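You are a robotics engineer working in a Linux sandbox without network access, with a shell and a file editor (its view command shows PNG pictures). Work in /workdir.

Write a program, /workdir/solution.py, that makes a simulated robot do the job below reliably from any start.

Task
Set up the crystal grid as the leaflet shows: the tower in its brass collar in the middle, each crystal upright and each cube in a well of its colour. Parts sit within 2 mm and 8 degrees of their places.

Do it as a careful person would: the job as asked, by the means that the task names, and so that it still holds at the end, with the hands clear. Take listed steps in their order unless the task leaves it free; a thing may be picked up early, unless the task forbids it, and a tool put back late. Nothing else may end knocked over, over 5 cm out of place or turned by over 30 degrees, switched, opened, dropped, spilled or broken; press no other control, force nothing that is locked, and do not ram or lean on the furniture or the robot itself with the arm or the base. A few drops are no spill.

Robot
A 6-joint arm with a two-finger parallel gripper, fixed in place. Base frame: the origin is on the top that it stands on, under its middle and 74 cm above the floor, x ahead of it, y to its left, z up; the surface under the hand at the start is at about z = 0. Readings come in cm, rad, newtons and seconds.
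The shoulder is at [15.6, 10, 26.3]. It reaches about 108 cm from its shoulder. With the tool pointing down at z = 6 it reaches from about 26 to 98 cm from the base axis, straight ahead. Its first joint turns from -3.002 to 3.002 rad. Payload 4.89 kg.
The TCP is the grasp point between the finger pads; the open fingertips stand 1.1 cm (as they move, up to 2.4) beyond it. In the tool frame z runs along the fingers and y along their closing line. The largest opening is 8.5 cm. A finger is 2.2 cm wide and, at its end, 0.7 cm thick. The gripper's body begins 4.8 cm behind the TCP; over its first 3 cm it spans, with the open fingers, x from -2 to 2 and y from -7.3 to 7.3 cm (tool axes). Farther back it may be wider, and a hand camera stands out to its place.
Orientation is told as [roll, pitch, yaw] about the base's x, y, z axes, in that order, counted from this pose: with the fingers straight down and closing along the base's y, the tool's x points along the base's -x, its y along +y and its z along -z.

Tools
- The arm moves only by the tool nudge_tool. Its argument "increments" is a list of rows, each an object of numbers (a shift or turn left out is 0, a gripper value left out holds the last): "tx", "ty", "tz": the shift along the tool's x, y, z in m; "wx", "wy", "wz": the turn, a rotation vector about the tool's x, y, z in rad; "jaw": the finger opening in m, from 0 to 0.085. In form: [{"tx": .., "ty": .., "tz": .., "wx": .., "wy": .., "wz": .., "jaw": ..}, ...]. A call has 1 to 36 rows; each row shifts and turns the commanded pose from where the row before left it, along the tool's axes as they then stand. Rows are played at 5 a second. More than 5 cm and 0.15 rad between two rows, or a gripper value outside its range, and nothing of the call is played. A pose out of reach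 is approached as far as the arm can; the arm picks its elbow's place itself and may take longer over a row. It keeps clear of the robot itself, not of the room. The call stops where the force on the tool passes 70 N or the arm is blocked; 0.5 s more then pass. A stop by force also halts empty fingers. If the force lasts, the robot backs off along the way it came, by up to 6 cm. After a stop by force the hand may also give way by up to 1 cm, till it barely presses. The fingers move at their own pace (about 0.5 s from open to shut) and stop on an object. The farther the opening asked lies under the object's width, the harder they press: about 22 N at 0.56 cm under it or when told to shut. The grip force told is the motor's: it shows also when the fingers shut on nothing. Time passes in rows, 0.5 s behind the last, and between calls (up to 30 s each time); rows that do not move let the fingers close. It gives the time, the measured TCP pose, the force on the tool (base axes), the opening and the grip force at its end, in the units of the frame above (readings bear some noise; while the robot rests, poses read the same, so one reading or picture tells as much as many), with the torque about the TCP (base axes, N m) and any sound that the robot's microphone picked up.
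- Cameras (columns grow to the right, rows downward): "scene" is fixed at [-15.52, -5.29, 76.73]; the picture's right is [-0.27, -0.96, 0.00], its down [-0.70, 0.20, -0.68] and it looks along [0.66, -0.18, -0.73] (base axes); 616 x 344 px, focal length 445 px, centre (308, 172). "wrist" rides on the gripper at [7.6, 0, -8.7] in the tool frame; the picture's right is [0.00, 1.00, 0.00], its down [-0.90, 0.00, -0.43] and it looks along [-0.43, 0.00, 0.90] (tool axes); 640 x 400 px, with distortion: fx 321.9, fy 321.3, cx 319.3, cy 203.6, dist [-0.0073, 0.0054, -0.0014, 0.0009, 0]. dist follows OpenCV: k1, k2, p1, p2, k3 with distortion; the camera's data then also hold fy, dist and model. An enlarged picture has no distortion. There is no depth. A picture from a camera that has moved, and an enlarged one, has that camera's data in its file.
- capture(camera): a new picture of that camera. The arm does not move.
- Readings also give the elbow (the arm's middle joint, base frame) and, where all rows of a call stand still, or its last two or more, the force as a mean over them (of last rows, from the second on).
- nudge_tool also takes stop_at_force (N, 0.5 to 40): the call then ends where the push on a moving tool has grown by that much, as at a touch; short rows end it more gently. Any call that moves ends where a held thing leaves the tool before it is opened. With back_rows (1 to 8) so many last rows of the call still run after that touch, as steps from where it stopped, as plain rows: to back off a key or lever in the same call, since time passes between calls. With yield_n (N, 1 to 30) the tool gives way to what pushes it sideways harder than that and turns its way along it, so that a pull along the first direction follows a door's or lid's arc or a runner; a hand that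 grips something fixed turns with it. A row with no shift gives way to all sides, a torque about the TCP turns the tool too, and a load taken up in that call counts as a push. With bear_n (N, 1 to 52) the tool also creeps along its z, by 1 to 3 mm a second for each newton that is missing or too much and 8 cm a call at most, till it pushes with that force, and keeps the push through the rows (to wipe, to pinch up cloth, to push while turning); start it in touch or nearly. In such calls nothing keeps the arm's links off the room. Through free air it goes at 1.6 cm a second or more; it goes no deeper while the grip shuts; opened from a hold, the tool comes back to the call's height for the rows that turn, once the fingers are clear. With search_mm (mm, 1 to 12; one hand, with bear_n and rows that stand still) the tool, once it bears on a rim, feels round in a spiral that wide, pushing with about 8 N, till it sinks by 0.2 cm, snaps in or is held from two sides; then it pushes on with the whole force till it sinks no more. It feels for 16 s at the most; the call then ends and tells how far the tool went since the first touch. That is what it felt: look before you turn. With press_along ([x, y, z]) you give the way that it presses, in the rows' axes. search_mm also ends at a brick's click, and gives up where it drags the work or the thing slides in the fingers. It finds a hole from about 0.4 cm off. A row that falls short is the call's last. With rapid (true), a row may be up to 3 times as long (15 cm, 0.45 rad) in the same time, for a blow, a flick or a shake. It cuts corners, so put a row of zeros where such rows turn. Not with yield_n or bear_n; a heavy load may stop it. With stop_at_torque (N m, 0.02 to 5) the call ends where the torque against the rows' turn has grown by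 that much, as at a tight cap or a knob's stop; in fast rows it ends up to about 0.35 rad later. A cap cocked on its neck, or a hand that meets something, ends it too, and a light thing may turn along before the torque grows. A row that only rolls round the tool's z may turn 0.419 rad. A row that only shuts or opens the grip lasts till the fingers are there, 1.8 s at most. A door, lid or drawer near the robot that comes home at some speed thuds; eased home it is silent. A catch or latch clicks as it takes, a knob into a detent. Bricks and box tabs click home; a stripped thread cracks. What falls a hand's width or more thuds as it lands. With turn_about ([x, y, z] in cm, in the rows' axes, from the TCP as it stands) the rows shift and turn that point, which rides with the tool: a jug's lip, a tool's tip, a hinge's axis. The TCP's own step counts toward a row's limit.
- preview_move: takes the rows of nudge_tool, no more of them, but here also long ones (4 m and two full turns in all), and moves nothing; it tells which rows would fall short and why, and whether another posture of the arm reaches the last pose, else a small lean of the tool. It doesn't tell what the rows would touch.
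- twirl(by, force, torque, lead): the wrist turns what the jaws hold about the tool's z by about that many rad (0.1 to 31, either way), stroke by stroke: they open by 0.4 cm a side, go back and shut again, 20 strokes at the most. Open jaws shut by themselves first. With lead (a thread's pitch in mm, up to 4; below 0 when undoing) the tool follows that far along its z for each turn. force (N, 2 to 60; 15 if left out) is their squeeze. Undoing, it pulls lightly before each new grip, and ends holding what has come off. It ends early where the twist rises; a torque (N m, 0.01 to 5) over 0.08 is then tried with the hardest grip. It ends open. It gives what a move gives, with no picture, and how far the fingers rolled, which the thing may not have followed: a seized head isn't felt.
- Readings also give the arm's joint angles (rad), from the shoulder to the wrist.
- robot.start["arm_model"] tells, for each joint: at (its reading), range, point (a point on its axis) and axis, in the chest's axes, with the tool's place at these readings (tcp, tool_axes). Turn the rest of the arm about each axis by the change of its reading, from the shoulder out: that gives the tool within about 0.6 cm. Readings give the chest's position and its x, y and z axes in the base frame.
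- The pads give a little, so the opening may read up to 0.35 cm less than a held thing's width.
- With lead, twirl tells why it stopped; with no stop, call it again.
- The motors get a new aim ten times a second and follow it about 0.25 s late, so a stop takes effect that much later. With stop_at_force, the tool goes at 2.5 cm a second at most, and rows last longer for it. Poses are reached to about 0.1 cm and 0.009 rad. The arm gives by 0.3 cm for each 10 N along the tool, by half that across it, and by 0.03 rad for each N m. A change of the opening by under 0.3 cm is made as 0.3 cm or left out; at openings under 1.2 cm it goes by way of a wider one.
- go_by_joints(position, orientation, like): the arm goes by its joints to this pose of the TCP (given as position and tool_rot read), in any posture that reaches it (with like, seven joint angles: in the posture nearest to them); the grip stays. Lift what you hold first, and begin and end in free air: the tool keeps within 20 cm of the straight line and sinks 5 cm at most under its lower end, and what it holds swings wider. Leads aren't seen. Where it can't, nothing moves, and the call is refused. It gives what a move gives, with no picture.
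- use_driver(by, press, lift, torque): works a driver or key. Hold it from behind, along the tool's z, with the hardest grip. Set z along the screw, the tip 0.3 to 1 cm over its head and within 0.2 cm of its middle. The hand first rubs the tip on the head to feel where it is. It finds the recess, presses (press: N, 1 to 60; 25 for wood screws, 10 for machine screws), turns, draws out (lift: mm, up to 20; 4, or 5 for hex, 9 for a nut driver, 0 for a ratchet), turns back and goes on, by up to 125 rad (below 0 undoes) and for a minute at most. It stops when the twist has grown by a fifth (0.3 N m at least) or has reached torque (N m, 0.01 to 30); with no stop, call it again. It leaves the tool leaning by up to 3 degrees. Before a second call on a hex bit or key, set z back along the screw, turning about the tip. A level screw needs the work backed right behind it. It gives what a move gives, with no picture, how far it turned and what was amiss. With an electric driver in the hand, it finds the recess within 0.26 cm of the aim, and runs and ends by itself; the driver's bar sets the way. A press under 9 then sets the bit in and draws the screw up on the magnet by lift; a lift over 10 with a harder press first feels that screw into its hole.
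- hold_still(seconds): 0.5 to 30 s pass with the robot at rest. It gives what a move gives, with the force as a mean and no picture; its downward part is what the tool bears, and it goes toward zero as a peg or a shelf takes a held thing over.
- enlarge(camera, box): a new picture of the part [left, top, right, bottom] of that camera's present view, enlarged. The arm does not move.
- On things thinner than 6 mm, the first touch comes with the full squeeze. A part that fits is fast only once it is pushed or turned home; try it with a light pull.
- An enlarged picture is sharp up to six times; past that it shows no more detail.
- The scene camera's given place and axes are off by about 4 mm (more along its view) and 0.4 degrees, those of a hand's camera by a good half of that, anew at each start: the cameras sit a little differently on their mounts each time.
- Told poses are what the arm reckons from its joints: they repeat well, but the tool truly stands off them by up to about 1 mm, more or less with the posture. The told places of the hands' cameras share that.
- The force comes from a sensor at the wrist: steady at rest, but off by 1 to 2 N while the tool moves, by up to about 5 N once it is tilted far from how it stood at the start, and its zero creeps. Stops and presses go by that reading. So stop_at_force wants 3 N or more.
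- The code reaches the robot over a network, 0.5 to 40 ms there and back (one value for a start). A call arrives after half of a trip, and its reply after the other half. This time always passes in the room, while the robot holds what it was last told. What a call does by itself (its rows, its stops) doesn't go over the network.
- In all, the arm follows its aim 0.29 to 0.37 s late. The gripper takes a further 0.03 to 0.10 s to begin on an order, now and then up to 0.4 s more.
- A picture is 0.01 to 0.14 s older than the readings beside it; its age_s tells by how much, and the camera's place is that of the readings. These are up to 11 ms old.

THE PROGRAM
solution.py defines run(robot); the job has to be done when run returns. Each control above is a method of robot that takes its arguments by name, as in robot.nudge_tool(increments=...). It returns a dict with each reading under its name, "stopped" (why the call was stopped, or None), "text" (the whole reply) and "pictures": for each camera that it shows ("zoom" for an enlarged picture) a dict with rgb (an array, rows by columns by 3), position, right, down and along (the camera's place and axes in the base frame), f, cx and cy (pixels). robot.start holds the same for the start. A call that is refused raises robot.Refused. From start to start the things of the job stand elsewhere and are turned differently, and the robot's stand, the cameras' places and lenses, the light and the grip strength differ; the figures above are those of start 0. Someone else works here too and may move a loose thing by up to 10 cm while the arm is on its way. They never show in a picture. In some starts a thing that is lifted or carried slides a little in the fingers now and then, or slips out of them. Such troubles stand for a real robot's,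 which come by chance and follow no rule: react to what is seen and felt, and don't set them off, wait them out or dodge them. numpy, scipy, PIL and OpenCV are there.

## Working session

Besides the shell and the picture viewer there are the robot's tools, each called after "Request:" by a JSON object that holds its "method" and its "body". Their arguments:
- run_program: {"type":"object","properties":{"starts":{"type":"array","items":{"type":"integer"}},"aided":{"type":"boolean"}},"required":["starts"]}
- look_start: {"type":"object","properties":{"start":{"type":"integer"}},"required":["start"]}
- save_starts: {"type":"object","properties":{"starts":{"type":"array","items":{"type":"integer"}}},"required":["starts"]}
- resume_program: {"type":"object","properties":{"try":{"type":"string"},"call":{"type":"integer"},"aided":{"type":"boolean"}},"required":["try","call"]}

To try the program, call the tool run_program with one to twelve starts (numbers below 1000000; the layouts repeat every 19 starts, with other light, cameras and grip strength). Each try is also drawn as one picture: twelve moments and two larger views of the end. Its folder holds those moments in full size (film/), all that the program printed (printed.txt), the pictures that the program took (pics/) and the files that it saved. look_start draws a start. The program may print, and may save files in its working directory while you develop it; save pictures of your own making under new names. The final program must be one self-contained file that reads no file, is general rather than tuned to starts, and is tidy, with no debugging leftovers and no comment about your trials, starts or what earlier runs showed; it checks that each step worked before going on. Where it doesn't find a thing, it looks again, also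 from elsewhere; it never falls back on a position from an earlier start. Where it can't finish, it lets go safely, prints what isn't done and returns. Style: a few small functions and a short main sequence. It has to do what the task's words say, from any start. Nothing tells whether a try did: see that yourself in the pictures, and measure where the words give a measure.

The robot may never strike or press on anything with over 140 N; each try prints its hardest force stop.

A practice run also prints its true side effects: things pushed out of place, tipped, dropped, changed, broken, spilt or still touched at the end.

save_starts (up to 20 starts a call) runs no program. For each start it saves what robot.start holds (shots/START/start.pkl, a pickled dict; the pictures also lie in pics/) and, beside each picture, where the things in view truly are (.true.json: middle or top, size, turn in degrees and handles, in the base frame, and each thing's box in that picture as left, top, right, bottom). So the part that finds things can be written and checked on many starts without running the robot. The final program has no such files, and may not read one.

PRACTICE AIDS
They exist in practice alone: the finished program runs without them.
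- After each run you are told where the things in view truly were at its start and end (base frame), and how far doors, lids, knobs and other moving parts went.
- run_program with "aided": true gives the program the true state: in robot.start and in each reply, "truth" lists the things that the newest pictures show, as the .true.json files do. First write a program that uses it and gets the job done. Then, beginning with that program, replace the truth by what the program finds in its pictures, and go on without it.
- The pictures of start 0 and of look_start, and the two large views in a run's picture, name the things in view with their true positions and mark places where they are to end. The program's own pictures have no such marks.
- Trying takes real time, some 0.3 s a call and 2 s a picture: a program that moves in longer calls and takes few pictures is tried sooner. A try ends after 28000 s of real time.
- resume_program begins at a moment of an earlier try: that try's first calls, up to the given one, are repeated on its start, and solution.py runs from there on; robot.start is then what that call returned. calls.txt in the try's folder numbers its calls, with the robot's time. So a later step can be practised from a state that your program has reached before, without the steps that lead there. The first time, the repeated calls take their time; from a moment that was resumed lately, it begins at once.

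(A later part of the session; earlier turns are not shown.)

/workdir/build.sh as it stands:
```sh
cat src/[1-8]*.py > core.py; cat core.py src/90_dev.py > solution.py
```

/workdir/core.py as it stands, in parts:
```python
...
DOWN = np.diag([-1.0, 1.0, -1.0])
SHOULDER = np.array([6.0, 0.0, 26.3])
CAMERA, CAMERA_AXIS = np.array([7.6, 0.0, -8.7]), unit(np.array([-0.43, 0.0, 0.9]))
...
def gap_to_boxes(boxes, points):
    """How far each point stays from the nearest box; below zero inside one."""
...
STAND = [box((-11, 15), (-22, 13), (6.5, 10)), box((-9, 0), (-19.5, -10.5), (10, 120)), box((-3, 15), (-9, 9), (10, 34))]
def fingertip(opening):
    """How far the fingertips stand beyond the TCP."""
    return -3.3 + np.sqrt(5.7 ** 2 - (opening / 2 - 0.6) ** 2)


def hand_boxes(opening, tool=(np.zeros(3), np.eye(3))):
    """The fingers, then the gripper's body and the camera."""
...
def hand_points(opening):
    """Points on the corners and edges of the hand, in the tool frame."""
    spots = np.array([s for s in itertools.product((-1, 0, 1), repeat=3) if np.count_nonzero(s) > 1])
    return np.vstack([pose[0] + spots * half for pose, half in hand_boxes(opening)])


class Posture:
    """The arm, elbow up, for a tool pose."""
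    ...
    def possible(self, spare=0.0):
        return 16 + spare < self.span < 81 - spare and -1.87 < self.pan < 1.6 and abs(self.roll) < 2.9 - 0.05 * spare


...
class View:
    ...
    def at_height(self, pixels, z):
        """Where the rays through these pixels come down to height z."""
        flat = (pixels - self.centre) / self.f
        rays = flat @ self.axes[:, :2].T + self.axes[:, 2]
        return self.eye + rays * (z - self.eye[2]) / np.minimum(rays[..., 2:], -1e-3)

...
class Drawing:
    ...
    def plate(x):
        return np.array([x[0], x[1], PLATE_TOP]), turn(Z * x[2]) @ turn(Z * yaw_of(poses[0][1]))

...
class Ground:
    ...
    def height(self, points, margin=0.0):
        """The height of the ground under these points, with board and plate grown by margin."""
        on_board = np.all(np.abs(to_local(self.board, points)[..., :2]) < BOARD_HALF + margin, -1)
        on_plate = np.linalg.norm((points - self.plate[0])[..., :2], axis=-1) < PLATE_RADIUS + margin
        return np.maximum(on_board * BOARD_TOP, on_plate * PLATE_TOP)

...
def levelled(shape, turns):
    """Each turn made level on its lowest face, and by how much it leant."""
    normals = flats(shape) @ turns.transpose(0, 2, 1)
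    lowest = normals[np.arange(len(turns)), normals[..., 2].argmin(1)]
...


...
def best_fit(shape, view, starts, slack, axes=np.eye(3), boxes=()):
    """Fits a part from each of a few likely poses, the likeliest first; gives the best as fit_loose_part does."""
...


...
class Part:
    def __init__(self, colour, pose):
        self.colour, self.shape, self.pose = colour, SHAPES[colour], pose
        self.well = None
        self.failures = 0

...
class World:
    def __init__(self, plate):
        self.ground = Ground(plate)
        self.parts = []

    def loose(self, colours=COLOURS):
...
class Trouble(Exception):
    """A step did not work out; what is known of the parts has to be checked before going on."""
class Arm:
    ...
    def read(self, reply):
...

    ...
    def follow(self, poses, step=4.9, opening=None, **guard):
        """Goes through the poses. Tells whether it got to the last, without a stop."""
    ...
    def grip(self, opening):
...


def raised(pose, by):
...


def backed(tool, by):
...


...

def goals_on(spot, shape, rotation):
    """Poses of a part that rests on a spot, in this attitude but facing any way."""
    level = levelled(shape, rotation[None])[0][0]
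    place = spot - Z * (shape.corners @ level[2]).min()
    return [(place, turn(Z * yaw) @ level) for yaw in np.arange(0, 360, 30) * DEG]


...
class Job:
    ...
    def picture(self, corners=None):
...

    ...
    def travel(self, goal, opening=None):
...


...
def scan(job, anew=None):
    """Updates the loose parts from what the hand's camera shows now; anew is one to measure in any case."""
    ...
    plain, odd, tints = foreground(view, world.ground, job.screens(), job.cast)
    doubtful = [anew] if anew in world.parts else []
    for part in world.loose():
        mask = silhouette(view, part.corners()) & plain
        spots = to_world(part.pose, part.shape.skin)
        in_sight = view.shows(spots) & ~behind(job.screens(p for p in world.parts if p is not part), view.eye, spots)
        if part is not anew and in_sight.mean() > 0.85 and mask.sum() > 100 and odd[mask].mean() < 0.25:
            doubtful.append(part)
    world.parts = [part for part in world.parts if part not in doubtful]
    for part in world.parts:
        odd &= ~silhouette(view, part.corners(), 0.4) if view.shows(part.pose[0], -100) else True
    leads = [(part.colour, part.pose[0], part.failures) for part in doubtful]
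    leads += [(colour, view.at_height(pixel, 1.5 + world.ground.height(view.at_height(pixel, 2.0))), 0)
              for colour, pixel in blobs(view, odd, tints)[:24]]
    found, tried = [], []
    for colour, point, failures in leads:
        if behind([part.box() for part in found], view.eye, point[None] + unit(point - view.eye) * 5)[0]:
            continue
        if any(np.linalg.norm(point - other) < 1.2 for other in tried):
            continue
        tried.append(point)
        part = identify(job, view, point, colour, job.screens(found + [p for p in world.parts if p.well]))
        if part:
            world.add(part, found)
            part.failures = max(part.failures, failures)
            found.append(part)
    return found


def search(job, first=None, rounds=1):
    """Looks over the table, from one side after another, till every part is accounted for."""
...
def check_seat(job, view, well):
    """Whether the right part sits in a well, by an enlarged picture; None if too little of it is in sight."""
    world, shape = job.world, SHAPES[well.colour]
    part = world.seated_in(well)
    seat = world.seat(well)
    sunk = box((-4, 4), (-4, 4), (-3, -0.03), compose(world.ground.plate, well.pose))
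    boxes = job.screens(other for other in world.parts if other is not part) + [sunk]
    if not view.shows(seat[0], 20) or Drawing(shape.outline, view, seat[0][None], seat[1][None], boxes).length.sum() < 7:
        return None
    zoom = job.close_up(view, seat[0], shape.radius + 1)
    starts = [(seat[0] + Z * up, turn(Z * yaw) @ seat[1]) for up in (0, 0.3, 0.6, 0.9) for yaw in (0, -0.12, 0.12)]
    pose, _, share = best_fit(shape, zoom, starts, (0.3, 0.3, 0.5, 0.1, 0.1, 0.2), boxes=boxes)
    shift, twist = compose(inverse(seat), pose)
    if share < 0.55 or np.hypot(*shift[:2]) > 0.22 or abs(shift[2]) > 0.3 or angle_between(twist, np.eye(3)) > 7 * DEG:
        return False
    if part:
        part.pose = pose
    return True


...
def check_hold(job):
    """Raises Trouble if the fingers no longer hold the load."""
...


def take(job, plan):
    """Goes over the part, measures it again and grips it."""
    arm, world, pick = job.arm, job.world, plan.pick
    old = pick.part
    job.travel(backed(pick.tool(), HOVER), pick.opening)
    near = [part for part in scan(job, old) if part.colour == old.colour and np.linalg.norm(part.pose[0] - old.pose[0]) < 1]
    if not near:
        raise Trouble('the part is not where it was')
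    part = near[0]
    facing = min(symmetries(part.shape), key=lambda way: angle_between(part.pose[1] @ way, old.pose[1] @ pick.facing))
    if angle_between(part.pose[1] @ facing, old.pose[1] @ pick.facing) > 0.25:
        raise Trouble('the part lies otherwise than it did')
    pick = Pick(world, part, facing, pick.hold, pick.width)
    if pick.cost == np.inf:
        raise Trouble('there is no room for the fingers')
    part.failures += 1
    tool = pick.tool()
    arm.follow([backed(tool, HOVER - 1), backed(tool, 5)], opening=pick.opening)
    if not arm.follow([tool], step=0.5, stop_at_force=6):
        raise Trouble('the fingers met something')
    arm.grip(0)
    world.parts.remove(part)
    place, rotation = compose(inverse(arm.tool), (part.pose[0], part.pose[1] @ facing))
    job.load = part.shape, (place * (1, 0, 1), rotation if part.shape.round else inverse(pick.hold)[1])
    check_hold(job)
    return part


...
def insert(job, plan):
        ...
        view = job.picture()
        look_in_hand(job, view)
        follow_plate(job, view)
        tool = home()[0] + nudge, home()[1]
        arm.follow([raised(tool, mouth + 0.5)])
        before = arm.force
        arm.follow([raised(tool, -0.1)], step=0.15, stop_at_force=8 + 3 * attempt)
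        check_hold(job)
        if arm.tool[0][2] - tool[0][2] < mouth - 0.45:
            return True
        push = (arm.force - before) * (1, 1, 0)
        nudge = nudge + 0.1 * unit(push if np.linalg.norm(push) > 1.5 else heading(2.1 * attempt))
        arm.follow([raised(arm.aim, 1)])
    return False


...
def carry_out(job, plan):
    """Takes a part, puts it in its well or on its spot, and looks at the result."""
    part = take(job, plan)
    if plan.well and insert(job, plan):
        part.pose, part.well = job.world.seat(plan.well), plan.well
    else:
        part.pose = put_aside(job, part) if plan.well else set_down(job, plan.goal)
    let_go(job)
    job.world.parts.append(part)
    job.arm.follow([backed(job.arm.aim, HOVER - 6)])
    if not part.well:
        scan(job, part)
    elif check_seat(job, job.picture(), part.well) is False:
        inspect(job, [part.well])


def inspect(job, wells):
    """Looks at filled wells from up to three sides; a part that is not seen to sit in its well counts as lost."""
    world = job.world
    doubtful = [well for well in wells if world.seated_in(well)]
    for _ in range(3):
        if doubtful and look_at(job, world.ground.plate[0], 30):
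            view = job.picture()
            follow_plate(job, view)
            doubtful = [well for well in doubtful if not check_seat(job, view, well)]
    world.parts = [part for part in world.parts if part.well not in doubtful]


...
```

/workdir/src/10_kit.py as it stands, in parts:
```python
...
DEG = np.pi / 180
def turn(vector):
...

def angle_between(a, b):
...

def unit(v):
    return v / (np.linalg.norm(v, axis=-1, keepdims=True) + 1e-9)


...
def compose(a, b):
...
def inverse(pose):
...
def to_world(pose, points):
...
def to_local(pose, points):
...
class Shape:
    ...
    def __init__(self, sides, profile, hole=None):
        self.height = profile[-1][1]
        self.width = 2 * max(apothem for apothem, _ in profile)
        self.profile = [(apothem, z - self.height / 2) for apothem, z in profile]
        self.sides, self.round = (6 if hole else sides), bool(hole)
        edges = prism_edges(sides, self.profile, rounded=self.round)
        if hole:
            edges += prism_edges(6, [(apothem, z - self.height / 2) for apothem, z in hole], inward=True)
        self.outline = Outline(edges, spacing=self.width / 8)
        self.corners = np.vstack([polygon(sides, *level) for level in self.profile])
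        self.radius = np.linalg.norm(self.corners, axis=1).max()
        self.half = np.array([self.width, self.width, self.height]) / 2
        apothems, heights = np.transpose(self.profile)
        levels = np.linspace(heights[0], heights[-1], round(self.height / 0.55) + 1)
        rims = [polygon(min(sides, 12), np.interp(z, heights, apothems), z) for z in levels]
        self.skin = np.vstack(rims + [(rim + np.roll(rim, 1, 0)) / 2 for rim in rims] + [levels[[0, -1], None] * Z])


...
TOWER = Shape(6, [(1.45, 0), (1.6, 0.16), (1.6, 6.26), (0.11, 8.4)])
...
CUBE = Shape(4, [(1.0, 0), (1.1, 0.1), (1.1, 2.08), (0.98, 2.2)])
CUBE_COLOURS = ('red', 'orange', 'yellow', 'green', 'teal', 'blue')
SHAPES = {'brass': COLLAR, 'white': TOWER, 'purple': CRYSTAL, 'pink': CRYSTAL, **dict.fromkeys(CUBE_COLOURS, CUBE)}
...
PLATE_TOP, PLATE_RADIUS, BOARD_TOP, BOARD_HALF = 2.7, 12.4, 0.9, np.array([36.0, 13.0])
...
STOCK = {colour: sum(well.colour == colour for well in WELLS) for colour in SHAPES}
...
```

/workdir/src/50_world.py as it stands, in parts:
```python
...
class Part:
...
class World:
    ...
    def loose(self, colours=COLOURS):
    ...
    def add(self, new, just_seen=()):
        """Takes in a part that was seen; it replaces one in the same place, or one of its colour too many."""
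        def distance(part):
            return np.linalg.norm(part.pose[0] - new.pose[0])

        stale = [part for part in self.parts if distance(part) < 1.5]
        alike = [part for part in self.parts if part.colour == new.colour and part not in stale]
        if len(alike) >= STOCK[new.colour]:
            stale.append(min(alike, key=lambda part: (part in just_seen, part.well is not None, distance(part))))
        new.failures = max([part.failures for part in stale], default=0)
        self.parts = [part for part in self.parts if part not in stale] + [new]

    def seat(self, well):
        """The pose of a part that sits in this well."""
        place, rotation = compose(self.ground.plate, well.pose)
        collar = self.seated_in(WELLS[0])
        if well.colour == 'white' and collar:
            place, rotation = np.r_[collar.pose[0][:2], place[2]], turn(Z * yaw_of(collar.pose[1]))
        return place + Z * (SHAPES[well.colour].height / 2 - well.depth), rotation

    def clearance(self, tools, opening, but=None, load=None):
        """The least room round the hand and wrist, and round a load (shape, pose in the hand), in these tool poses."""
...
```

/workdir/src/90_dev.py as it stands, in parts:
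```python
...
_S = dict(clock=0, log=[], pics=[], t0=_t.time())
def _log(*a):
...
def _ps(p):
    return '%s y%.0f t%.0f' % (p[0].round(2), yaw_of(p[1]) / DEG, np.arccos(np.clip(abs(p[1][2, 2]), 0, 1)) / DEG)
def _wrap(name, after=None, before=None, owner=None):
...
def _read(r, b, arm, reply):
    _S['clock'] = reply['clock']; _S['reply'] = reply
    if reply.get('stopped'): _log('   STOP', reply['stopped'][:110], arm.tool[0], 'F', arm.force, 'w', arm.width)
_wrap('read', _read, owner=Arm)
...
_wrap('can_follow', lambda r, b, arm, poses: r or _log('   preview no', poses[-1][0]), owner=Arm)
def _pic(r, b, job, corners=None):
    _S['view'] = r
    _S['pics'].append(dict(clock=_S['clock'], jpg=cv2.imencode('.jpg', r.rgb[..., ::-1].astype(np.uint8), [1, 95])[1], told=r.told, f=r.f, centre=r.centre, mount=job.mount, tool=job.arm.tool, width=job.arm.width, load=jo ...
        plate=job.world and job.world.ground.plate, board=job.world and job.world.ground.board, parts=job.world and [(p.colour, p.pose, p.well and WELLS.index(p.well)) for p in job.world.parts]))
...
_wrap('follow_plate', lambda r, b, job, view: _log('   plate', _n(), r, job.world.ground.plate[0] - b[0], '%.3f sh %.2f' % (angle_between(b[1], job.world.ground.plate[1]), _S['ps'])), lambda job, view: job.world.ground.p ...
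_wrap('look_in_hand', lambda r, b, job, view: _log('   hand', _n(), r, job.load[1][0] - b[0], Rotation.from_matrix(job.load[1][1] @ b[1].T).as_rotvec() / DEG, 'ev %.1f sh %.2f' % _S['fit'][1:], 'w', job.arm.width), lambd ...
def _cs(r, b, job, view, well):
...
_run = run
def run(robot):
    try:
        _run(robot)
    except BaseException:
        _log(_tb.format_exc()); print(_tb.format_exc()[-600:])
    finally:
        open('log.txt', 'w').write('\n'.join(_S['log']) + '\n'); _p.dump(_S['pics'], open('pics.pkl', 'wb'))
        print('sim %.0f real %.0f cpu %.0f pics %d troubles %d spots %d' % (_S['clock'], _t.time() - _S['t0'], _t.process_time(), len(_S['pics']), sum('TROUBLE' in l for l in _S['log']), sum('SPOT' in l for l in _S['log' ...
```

```bash
cd /workdir && python - <<'E'
def sub(f,a,b,n=1):
    s=open(f).read(); assert s.count(a)>=1,(f,a); open(f,'w').write(s.replace(a,b) if n==0 else s.replace(a,b,n))
sub('src/10_kit.py',"""        self.skin = np.vstack(""","""        self.spins = [turn(Z * k * 2 * np.pi / self.sides) for k in range(self.sides)]
        self.skin = np.vstack(""")
sub('src/10_kit.py',"""CUBE_COLOURS =""","""CUBE_TURNS = list(Rotation.create_group('O').as_matrix())
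CUBE_COLOURS =""")
sub('src/10_kit.py',"""def unit(v):""","""def nearest_turn(rotation, ways, wanted):
    \"\"\"Of a rotation followed by each of these ways, the one that is nearest to the wanted one.\"\"\"
    return max((rotation @ way for way in ways), key=lambda found: np.sum(found * wanted))


def unit(v):""")
sub('src/50_world.py',"""        new.failures = max([part.failures for part in stale], default=0)
""","""        earlier = next((part for part in stale if part.colour == new.colour), None)
        new.failures = earlier.failures if earlier else 0
        new.pose = new.pose[0], self.attitude(new, earlier)
""")
sub('src/50_world.py',"""    def seat(self, well):""","""    def attitude(self, part, earlier):
        \"\"\"Of the turns in which a part looks as it does, the likeliest.

        A cube's two ends look alike: its top is where it was before, else up, else away from the board it fell off.\"\"\"
        place, rotation = part.pose
        if part.shape is CUBE:
            local = to_local(self.ground.board, place)[:2]
            outward = self.ground.board[1][:, :2] @ (np.sign(local) * np.exp(np.abs(local) - BOARD_HALF))
            top = 100 * earlier.pose[1][:, 2] if earlier else 0
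            if rotation[:, 2] @ (top + 2 * Z + unit(outward)) < 0:
                rotation = rotation @ turn(X * np.pi)
        return nearest_turn(rotation, part.shape.spins, earlier.pose[1]) if earlier else rotation

    def seat(self, well):""")
E
cat > src/70_plan.py <<'E'


# ---------------------------------------------------------------- choosing grasps

HOVER = 9.0
TILTS = np.array([0, 12, -12, 24, -24, 35, -35, 45, -45, 55, -55]) * DEG
LYING_TILTS = np.array([90, -90, 70, -70, 110, -110, 128, -128]) * DEG


def grasp(shape, tilt, skew, foot):
    """The tool in a part's frame: tilted about its closing line, that line skewed from a flat's normal,
    and the fingers ending foot above the part's base."""
    rotation = turn(Z * (skew - np.pi / 2)) @ DOWN @ turn(Y * tilt)
    middle = Z * (foot + 0.8 * max(np.cos(tilt), 0) + 1.1 * abs(np.sin(tilt)) - shape.height / 2)
    return middle - rotation[:, 2] * (fingertip(shape.width) - 0.8), rotation


def crowding(gap):
    return 4 * max(1.2 - gap, 0) ** 2


class Pick:
    """One way to take a part: hold is the tool in the part's frame, width what the fingers will read."""

    def __init__(self, world, part, hold, width):
        self.part, self.hold, self.width = part, hold, width
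        self.cost = np.inf
        tool = self.tool()
        steep = -tool[1][2, 2]
        if steep < 0.55 or (tool[1] @ CAMERA_AXIS)[2] > -0.45:
            return
        tips = to_world(tool, np.array([(x, y, fingertip(width)) for x in (-1.1, 1.1) for y in (-width / 2, width / 2)]))
        up = tool[1][2] * (1, 0, 1)
        short = max(np.max(0.22 + world.ground.height(tips, 0.15) - tips[:, 2]), 0) / np.linalg.norm(up)
        self.hold = to_world(hold, unit(up) * short), hold[1]
        tool = self.tool()
        if short > 0.65 or not all(Posture(backed(tool, by)).possible(0.5) for by in (0, HOVER)):
            return
        way = [backed(tool, by) for by in (0, 2, 4.5, HOVER)]
        lifted = world.clearance([raised(tool, by) for by in (0, 2, 5)], width, but=part)
        for room in (1.6, 0.9):
            gap = min(world.clearance(way, width + room, but=part), lifted)
            cost = crowding(gap) + 2.5 * np.arccos(min(steep, 1)) + 0.7 * (room < 1) + short
            if gap > 0.15 and cost < self.cost:
                self.cost, self.opening = cost, width + room
            if gap > 0.6:
                break

    def tool(self):
        return compose(self.part.pose, self.hold)


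def picks(world, part, tilts, skews, foot, ways):
    """The grasps that have room, the cheapest first. ways are the turns after which the part takes the same grasp."""
    shape = part.shape
    found = [Pick(world, part, compose((np.zeros(3), way), grasp(shape, tilt, skew, foot)),
                  shape.width / (1 if shape.round else np.cos(skew)))
             for tilt in tilts for skew in skews for way in ways]
    return sorted((pick for pick in found if pick.cost < np.inf), key=lambda pick: pick.cost)


def placing_cost(world, part, tool):
    """How awkward it is to set a part down and let go with the tool there; infinite where it can't be done."""
    if tool[1][2, 2] > -0.55 or not all(Posture(pose).possible(0.5) for pose in (tool, raised(tool, 9), backed(tool, 6))):
        return np.inf
    way = [tool, raised(tool, 2), raised(tool, 5), backed(tool, 3), backed(tool, 6)]
    gap = world.clearance(way, part.shape.width + 1, but=part)
    return crowding(gap) + 2.5 * np.arccos(min(-tool[1][2, 2], 1)) if gap > 0.2 else np.inf


def swing(a, b):
    """The cost of the time that the hand takes to turn from one pose to another."""
    return 0.25 * abs(Posture(a).roll - Posture(b).roll)


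class Plan:
    """Take a part and bring it to goal, which is its seat in well, or a free spot if there is no well."""

    def __init__(self, cost, pick, goal, well=None):
        self.cost, self.pick, self.goal, self.well = cost, pick, goal, well


def priced(world, tool, options, goals):
    """The plans that join one of these picks with one of these goals (pose, well, extra cost)."""
    plans, costs = [], {}
    for pick, (goal, well, extra) in itertools.product(options, goals):
        place = compose(goal, pick.hold)
        key = tuple(np.r_[place[0], place[1].ravel()].round(2))
        if key not in costs:
            costs[key] = placing_cost(world, pick.part, place)
        if costs[key] < np.inf:
            cost = pick.cost + costs[key] + extra + swing(tool, pick.tool()) + swing(pick.tool(), place)
            plans.append(Plan(cost, pick, goal, well))
    return sorted(plans, key=lambda plan: plan.cost)[:12]


def plans_for_wells(world, part, wells, tool, any_face=False):
    """Ways to bring a part straight into one of the wells; with any_face, a cube with the face up that is up now."""
    shape, plans = part.shape, []
    skews = np.array([0, 20, 40]) * DEG if shape.round else [0]
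    foot = 3.0 if shape is TOWER else wells[0].depth + 0.3
    top = part.pose[1].T @ nearest_turn(part.pose[1], CUBE_TURNS, np.eye(3)) if any_face else np.eye(3)
    goals = [(compose(world.seat(well), (np.zeros(3), spin @ top.T)), well, 0) for well in wells for spin in shape.spins]
    for tilts in TILTS[:1], TILTS[1:5], TILTS[5:]:
        plans += priced(world, tool, picks(world, part, tilts, skews, foot, top @ shape.spins), goals)
        if any(plan.cost < 3 for plan in plans):
            break
    return sorted(plans, key=lambda plan: plan.cost)


def free_spots(world, part, away=0.0):
    """Level places with room round them, well within reach; the handiest first."""
    ground = world.ground
    grid = np.array([(x, y, 0.0) for x in np.arange(-32, 33, 2) for y in np.arange(-30, 9, 2)])
    spots = to_world(ground.board, grid) * (1, 1, 0)
    room = 1.5 + part.shape.radius
    good = (ground.height(spots, room) == ground.height(spots, -room)) & (gap_to_boxes(STAND, spots) > 14)
    good &= np.linalg.norm((spots - ground.plate[0])[:, :2], axis=1) > PLATE_RADIUS + room + 2
    good &= np.abs(np.linalg.norm(spots - SHOULDER * X, axis=1) - 56) < 22
    distance = np.linalg.norm((spots - part.pose[0])[:, :2], axis=1)
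    nearest = np.min([np.linalg.norm((spots - other.pose[0])[:, :2], axis=1) for other in world.parts if other is not part]
                     + [np.full(len(spots), 14.0)], axis=0)
    good &= (nearest > 3 + room) & (distance >= away)
    order = np.argsort(np.where(good, 0.25 * distance - nearest, np.inf))[:good.sum()]
    chosen = []
    for spot in spots[order]:
        if len(chosen) < 4 and all(np.linalg.norm((spot - other)[:2]) > 7 for other in chosen):
            chosen.append(spot + Z * ground.height(spot))
    return chosen


def poses_on(spot, shape, rotation):
    """Poses of a part that rests on a spot, in this attitude but facing any way."""
    level = levelled(shape, rotation[None])[0][0]
    place = spot - Z * (shape.corners @ level[2]).min()
    return [(place, turn(Z * yaw) @ level) for yaw in np.arange(0, 360, 30) * DEG]


def standing_picks(world, part):
    """The grasps in which a part can be stood on its base."""
    shape = part.shape
    found = picks(world, part, TILTS, np.array([0, 30]) * DEG if shape.sides == 6 else [0],
                  max(0.3, shape.height / 2 - 2.2), shape.spins)
    return [pick for pick in found if to_world(pick.hold, hand_points(pick.width + 1))[:, 2].min() > -shape.height / 2]


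def plans_to_stand(world, part, tool, away=0.0):
    """Ways to stand a part upright on a free spot."""
    goals = [(pose, None, 0.3 * rank) for rank, spot in enumerate(free_spots(world, part, away))
             for pose in poses_on(spot, part.shape, np.eye(3))]
    return priced(world, tool, standing_picks(world, part)[:5], goals)


def plans_to_shift(world, part, tool, away):
    """Ways to lay a part, as it lies, on a free spot from which it can be stood up."""
    shape, goals = part.shape, []
    for rank, spot in enumerate(free_spots(world, part, away)[:3]):
        for pose in poses_on(spot, shape, part.pose[1]):
            then, parts = Part(part.colour, pose), world.parts
            world.parts = [other for other in parts if other is not part]
            goals += [(pose, None, 0.3 * rank + pick.cost) for pick in standing_picks(world, then)[:1]]
            world.parts = parts
    skews = np.array([0, 30]) * DEG if shape.sides == 6 else [0]
    tilts, ways = (TILTS, CUBE_TURNS) if shape is CUBE else (np.r_[TILTS, LYING_TILTS], shape.spins)
    return priced(world, tool, picks(world, part, tilts, skews, max(0.3, shape.height / 2 - 1.6), ways)[:6], goals)


def plans_for(world, parts, wells, tool):
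    """Ways to get on with filling these wells, the most direct first."""
    def into_wells(part, any_face=False):
        return plans_for_wells(world, part, [well for well in wells if well.colour == part.colour], tool, any_face)

    parts = sorted(parts, key=lambda part: (part.failures, np.linalg.norm(part.pose[0] - world.ground.plate[0])))
    awkward = []
    for part in parts:
        plans = into_wells(part, part.shape is CUBE and part.failures > 3)
        awkward += plans
        yield from (plan for plan in plans if plan.cost < 4)
    lying = [part for part in parts if part.pose[1][2, 2] < 0.7]
    for part in lying:
        yield from plans_to_stand(world, part, tool)
    for part in lying:
        yield from plans_to_shift(world, part, tool, 4)
    yield from sorted(awkward, key=lambda plan: plan.cost)
    for part in parts:
        yield from into_wells(part, True) if part.shape is CUBE else ()
        yield from plans_to_stand(world, part, tool, 6)
    for part in parts:
        for other in sorted(world.loose(), key=lambda other: np.linalg.norm(other.pose[0] - part.pose[0]))[1:4]:
            yield from plans_to_stand(world, other, tool, 12)
            yield from plans_to_shift(world, other, tool, 12)
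E
sh build.sh; time python t_plan.py
```

```text
start11 3s ['purple SPOT 5.4 t35/55', 'green 2.7 t11/24', 'red SPOT 9.6 t35/35', 'red SPOT 5.4 t35/55']
start2 4s ['white SPOT 2.0 t0/0', 'white SPOT 4.2 t45/45', 'red SPOT 5.0 t12/12', 'red SPOT 5.2 t35/55']
start6 4s ['purple 2.9 t12/12', 'pink 2.8 t12/12', 'teal 2.9 t24/24', 'yellow SPOT 5.2 t55/35', 'orange SPOT 3.9 t12/12', 'orange SPOT 5.1 t35/55', 'blue SPOT 4.8 t12/12', 'blue SPOT 5.1 t45/45']
start0 1s []
start1 2s ['pink SPOT 3.3 t0/0', 'pink SPOT 5.1 t35/55']
start10 2s ['pink SPOT 5.2 t45/45']
start12 2s ['blue SPOT 2.8 t23/35']
start14 2s ['purple SPOT 3.5 t0/0', 'purple SPOT 5.8 t35/55']
start17 3s ['red SPOT 3.3 t0/0', 'red SPOT 6.3 t35/55', 'green SPOT 2.8 t0/0', 'green SPOT 5.7 t35/55']
start4 1s []
start5 3s ['purple SPOT 5.1 t55/35', 'pink SPOT 5.4 t20/20', 'pink SPOT 5.2 t35/55', 'teal 3.4 t20/35']
start8 2s ['purple SPOT 5.1 t55/35']
real	0m50.620s
user	0m51.350s
sys	0m0.460s
```

```bash
cd /workdir && cat > ed.py <<'E'
def sub(f,a,b,n=1):
    f='src/'+[x for x in __import__('os').listdir('src') if x.startswith(f)][0]
    s=open(f).read(); assert s.count(a)>=1,(f,a); open(f,'w').write(s.replace(a,b) if n==0 else s.replace(a,b,n))
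def func(f,name,text):
    import re,os
    f='src/'+[x for x in os.listdir('src') if x.startswith(f)][0]
    s=open(f).read()
    m=re.search(r'^( *)def %s\(.*?(?=\n\n+\1[^ \n]|\n\n\n|\n*\Z)'%name,s,re.S|re.M); assert m,name
    open(f,'w').write(s[:m.start()]+text.strip('\n')+s[m.end():])
E
python - <<'E'
from ed import *
sub('50',"self.failures = 0","self.tries = 0")
sub('70',"part.failures","part.tries",0)
sub('50',"        self.parts = []\n","        self.parts, self.lost = [], []\n")
func('50','add','''
    def lose(self, parts):
        """Forgets where these parts are."""
        self.parts = [part for part in self.parts if part not in parts]
        self.lost = self.lost + list(parts)

    def add(self, new, just_seen=()):
        """Takes in a part that was seen; it replaces one in the same place, or one of its colour too many."""
        def distance(part):
            return np.linalg.norm(part.pose[0] - new.pose[0])

        self.lose([part for part in self.parts if distance(part) < 1.5])
        alike = [part for part in self.parts if part.colour == new.colour]
        if len(alike) >= STOCK[new.colour]:
            self.lose([min(alike, key=lambda part: (part in just_seen, part.well is not None, distance(part)))])
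        earlier = min((part for part in self.lost if part.colour == new.colour), key=distance, default=None)
        new.pose = new.pose[0], self.attitude(new, earlier)
        if earlier:
            new.tries = earlier.tries
            self.lost.remove(earlier)
        self.parts.append(new)
''')
sub('50',"""            top = 100 * earlier.pose[1][:, 2] if earlier else 0
            if rotation[:, 2] @ (top + 2 * Z + unit(outward)) < 0:
""","""            top = earlier.pose[1][:, 2] if earlier else Z
            if rotation[:, 2] @ (top if abs(rotation[:, 2] @ top) > 0.7 else 2 * Z + unit(outward)) < 0:
""")
sub('80',"    world.parts = [part for part in world.parts if part not in doubtful]\n    for part in world.parts:\n","    world.lose(doubtful)\n    for part in world.parts:\n")
sub('80',"(part.colour, part.pose[0], part.failures)","(part.colour, part.pose[0])")
sub('80',"view.at_height(pixel, 2.0))), 0)","view.at_height(pixel, 2.0))))")
sub('80',"for colour, point, failures in leads","for colour, point in leads")
sub('80',"            part.failures = max(part.failures, failures)\n","")
sub('80',"    world.parts = [part for part in world.parts if part.well not in doubtful]","    world.lose([part for part in world.parts if part.well in doubtful])")
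sub('80',"""    seat = world.seat(well)
    sunk""","""    seat = world.seat(well)
    if shape is CUBE:
        seat = seat[0], nearest_turn(seat[1], CUBE_TURNS, part.pose[1])
    sunk""")
sub('80',"""    if part:
        part.pose = pose
    return True""","""    part.pose = pose
    return True""")
func('80','look_in_hand','''
def look_in_hand(job, view, lifted=True):
    """Measures how the load sits in the fingers: sideways while it still rests, and how far it slid once lifted.

    Tells whether the picture bears that out."""
    shape, held = job.load
    tool = job.arm.tool
    place, rotation = compose(tool, held)
    closing = tool[1][:, 1]
    ahead = unit(np.cross(closing, Z))
    axes = np.column_stack([ahead, closing, np.cross(ahead, closing)])
    on_corners = shape.sides == 6 and abs(np.sin(3 * np.arccos(np.clip(held[1][1, 0], -1, 1)))) > 0.2
    spins = (0, 0.5, -0.5) if on_corners else (0,)
    if lifted:
        shifts, pitches = [-axes[:, 2] * slide for slide in (0, 0.3, -0.3, 0.6, 0.9, 1.3)], (0, 0.15, -0.15, 0.35, -0.35)
        slack = 0.015, 0.03, 0.4, 0.02, 0.05, 0.05
    else:
        shifts, pitches = [ahead * slide for slide in (0, 0.3, -0.3)], (0,)
        slack = 0.2, 0.1, 0.015, 0.01, 0.01, 0.05
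    starts = [(place + shift, turn(closing * pitch) @ rotation @ turn(Z * spin))
              for shift in shifts for pitch in pitches for spin in spins]
    pose, _, share = best_fit(shape, view, starts, slack, axes, hand_boxes(job.arm.width + 0.1, tool)[:6])
    if share > 0.5:
        job.load = shape, compose(inverse(tool), pose)
    return share > 0.5
''')
func('80','take','''
def take(job, plan):
    """Goes over the part, measures it again and grips it."""
    arm, world, pick = job.arm, job.world, plan.pick
    old = pick.part
    job.travel(backed(pick.tool(), HOVER), pick.opening)
    near = [part for part in scan(job, old) if part.colour == old.colour and np.linalg.norm(part.pose[0] - old.pose[0]) < 1]
    if not near or angle_between(near[0].pose[1], old.pose[1]) > 0.25:
        raise Trouble('the part does not lie as it did')
    part = near[0]
    part.tries += 1
    pick = Pick(world, part, pick.hold, pick.width)
    if pick.cost == np.inf:
        raise Trouble('there is no room for the fingers')
    tool = pick.tool()
    arm.follow([backed(tool, HOVER - 1), backed(tool, 5)], opening=pick.opening)
    if not arm.follow([tool], step=0.5, stop_at_force=6):
        raise Trouble('the fingers met something')
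    arm.grip(0)
    world.lose([part])
    place, rotation = compose(inverse(arm.tool), part.pose)
    job.load = part.shape, (place * (1, 0, 1), rotation if part.shape.round else inverse(pick.hold)[1])
    check_hold(job)
    look_in_hand(job, job.picture(), lifted=False)
    return part
''')
sub('80',"if arm.tool[0][2] - tool[0][2] < mouth - 0.45:","if arm.tool[0][2] - tool[0][2] < mouth - 0.35:")
sub('80',"goals_on(","poses_on(",0)
sub('80',"        part.pose, part.well = job.world.seat(plan.well), plan.well","        part.pose, part.well = (job.world.seat(plan.well)[0], job.arm.tool[1] @ job.load[1][1]), plan.well")
sub('80',"    job.world.parts.append(part)\n","    job.world.lost.remove(part)\n    job.world.parts.append(part)\n")
sub('90',"lambda r, b, job, view: _log('   hand'","lambda r, b, job, view, lifted=1: _log('   hand' if lifted else '   grip'")
sub('90',"lambda job, view: job.load[1])","lambda job, view, lifted=1: job.load[1])")
sub('90',"reply['stopped'][:110]","reply['stopped'][:60]")
sub('90',"np.arccos(np.clip(abs(p[1][2, 2]), 0, 1)) / DEG)","np.arccos(np.clip(abs(p[1][2, 2]), 0, 1)) / DEG) + (' top%s' % p[1][:, 2].round(1) if abs(p[1][2, 2]) < 0.98 else '')")
sub('90',"    if reply.get('stopped')","""    for t in reply.get('truth') or ():
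        k = t['name'], t['tilt'] // 20
        if 'cube' in t['name'] and _S.get(t['name']) != k: _S[t['name']] = k; _log('      truth', t['name'], t['centre'], 'tilt', t['tilt'])
    if reply.get('stopped')""")
sub('90',"def _pic(r","""def _truth(reply):
    for t in reply.get('truth') or ():
        k = t['name'], round(t.get('tilt', 0) / 30)
        if 'cube' in t['name'] and _S.get(t['name']) != k: _S[t['name']] = k; _log('      truth', t['name'], t['centre'], 'tilt', t['tilt'])
    _S['truth'] = reply.get('truth')
    return reply
def _pic(r""")
s=open('src/90_dev.py').read()
a=s.index("    for t in reply.get('truth') or ():\n        k = t['name'], t['tilt'] // 20"); b=s.index("    if reply.get('stopped')")
s=s[:a]+s[b:]
s=s.replace("cast=job.cast,","cast=job.cast, truth=_S.get('truth'),")
s=s.replace("""    try:
        _run(robot)""","""    class Spy:
        def __getattr__(self, name):
            v = getattr(robot, name)
            return (lambda **k: _truth(v(**k))) if name == 'enlarge' else v
    try:
        _run(Spy())""")
open('src/90_dev.py','w').write(s)
E
sh build.sh && python -c "import solution" && grep -n "failures\|facing\b" src/[5-9]*.py
```

```text
src/70_plan.py:133:    """Poses of a part that rests on a spot, in this attitude but facing any way."""
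```

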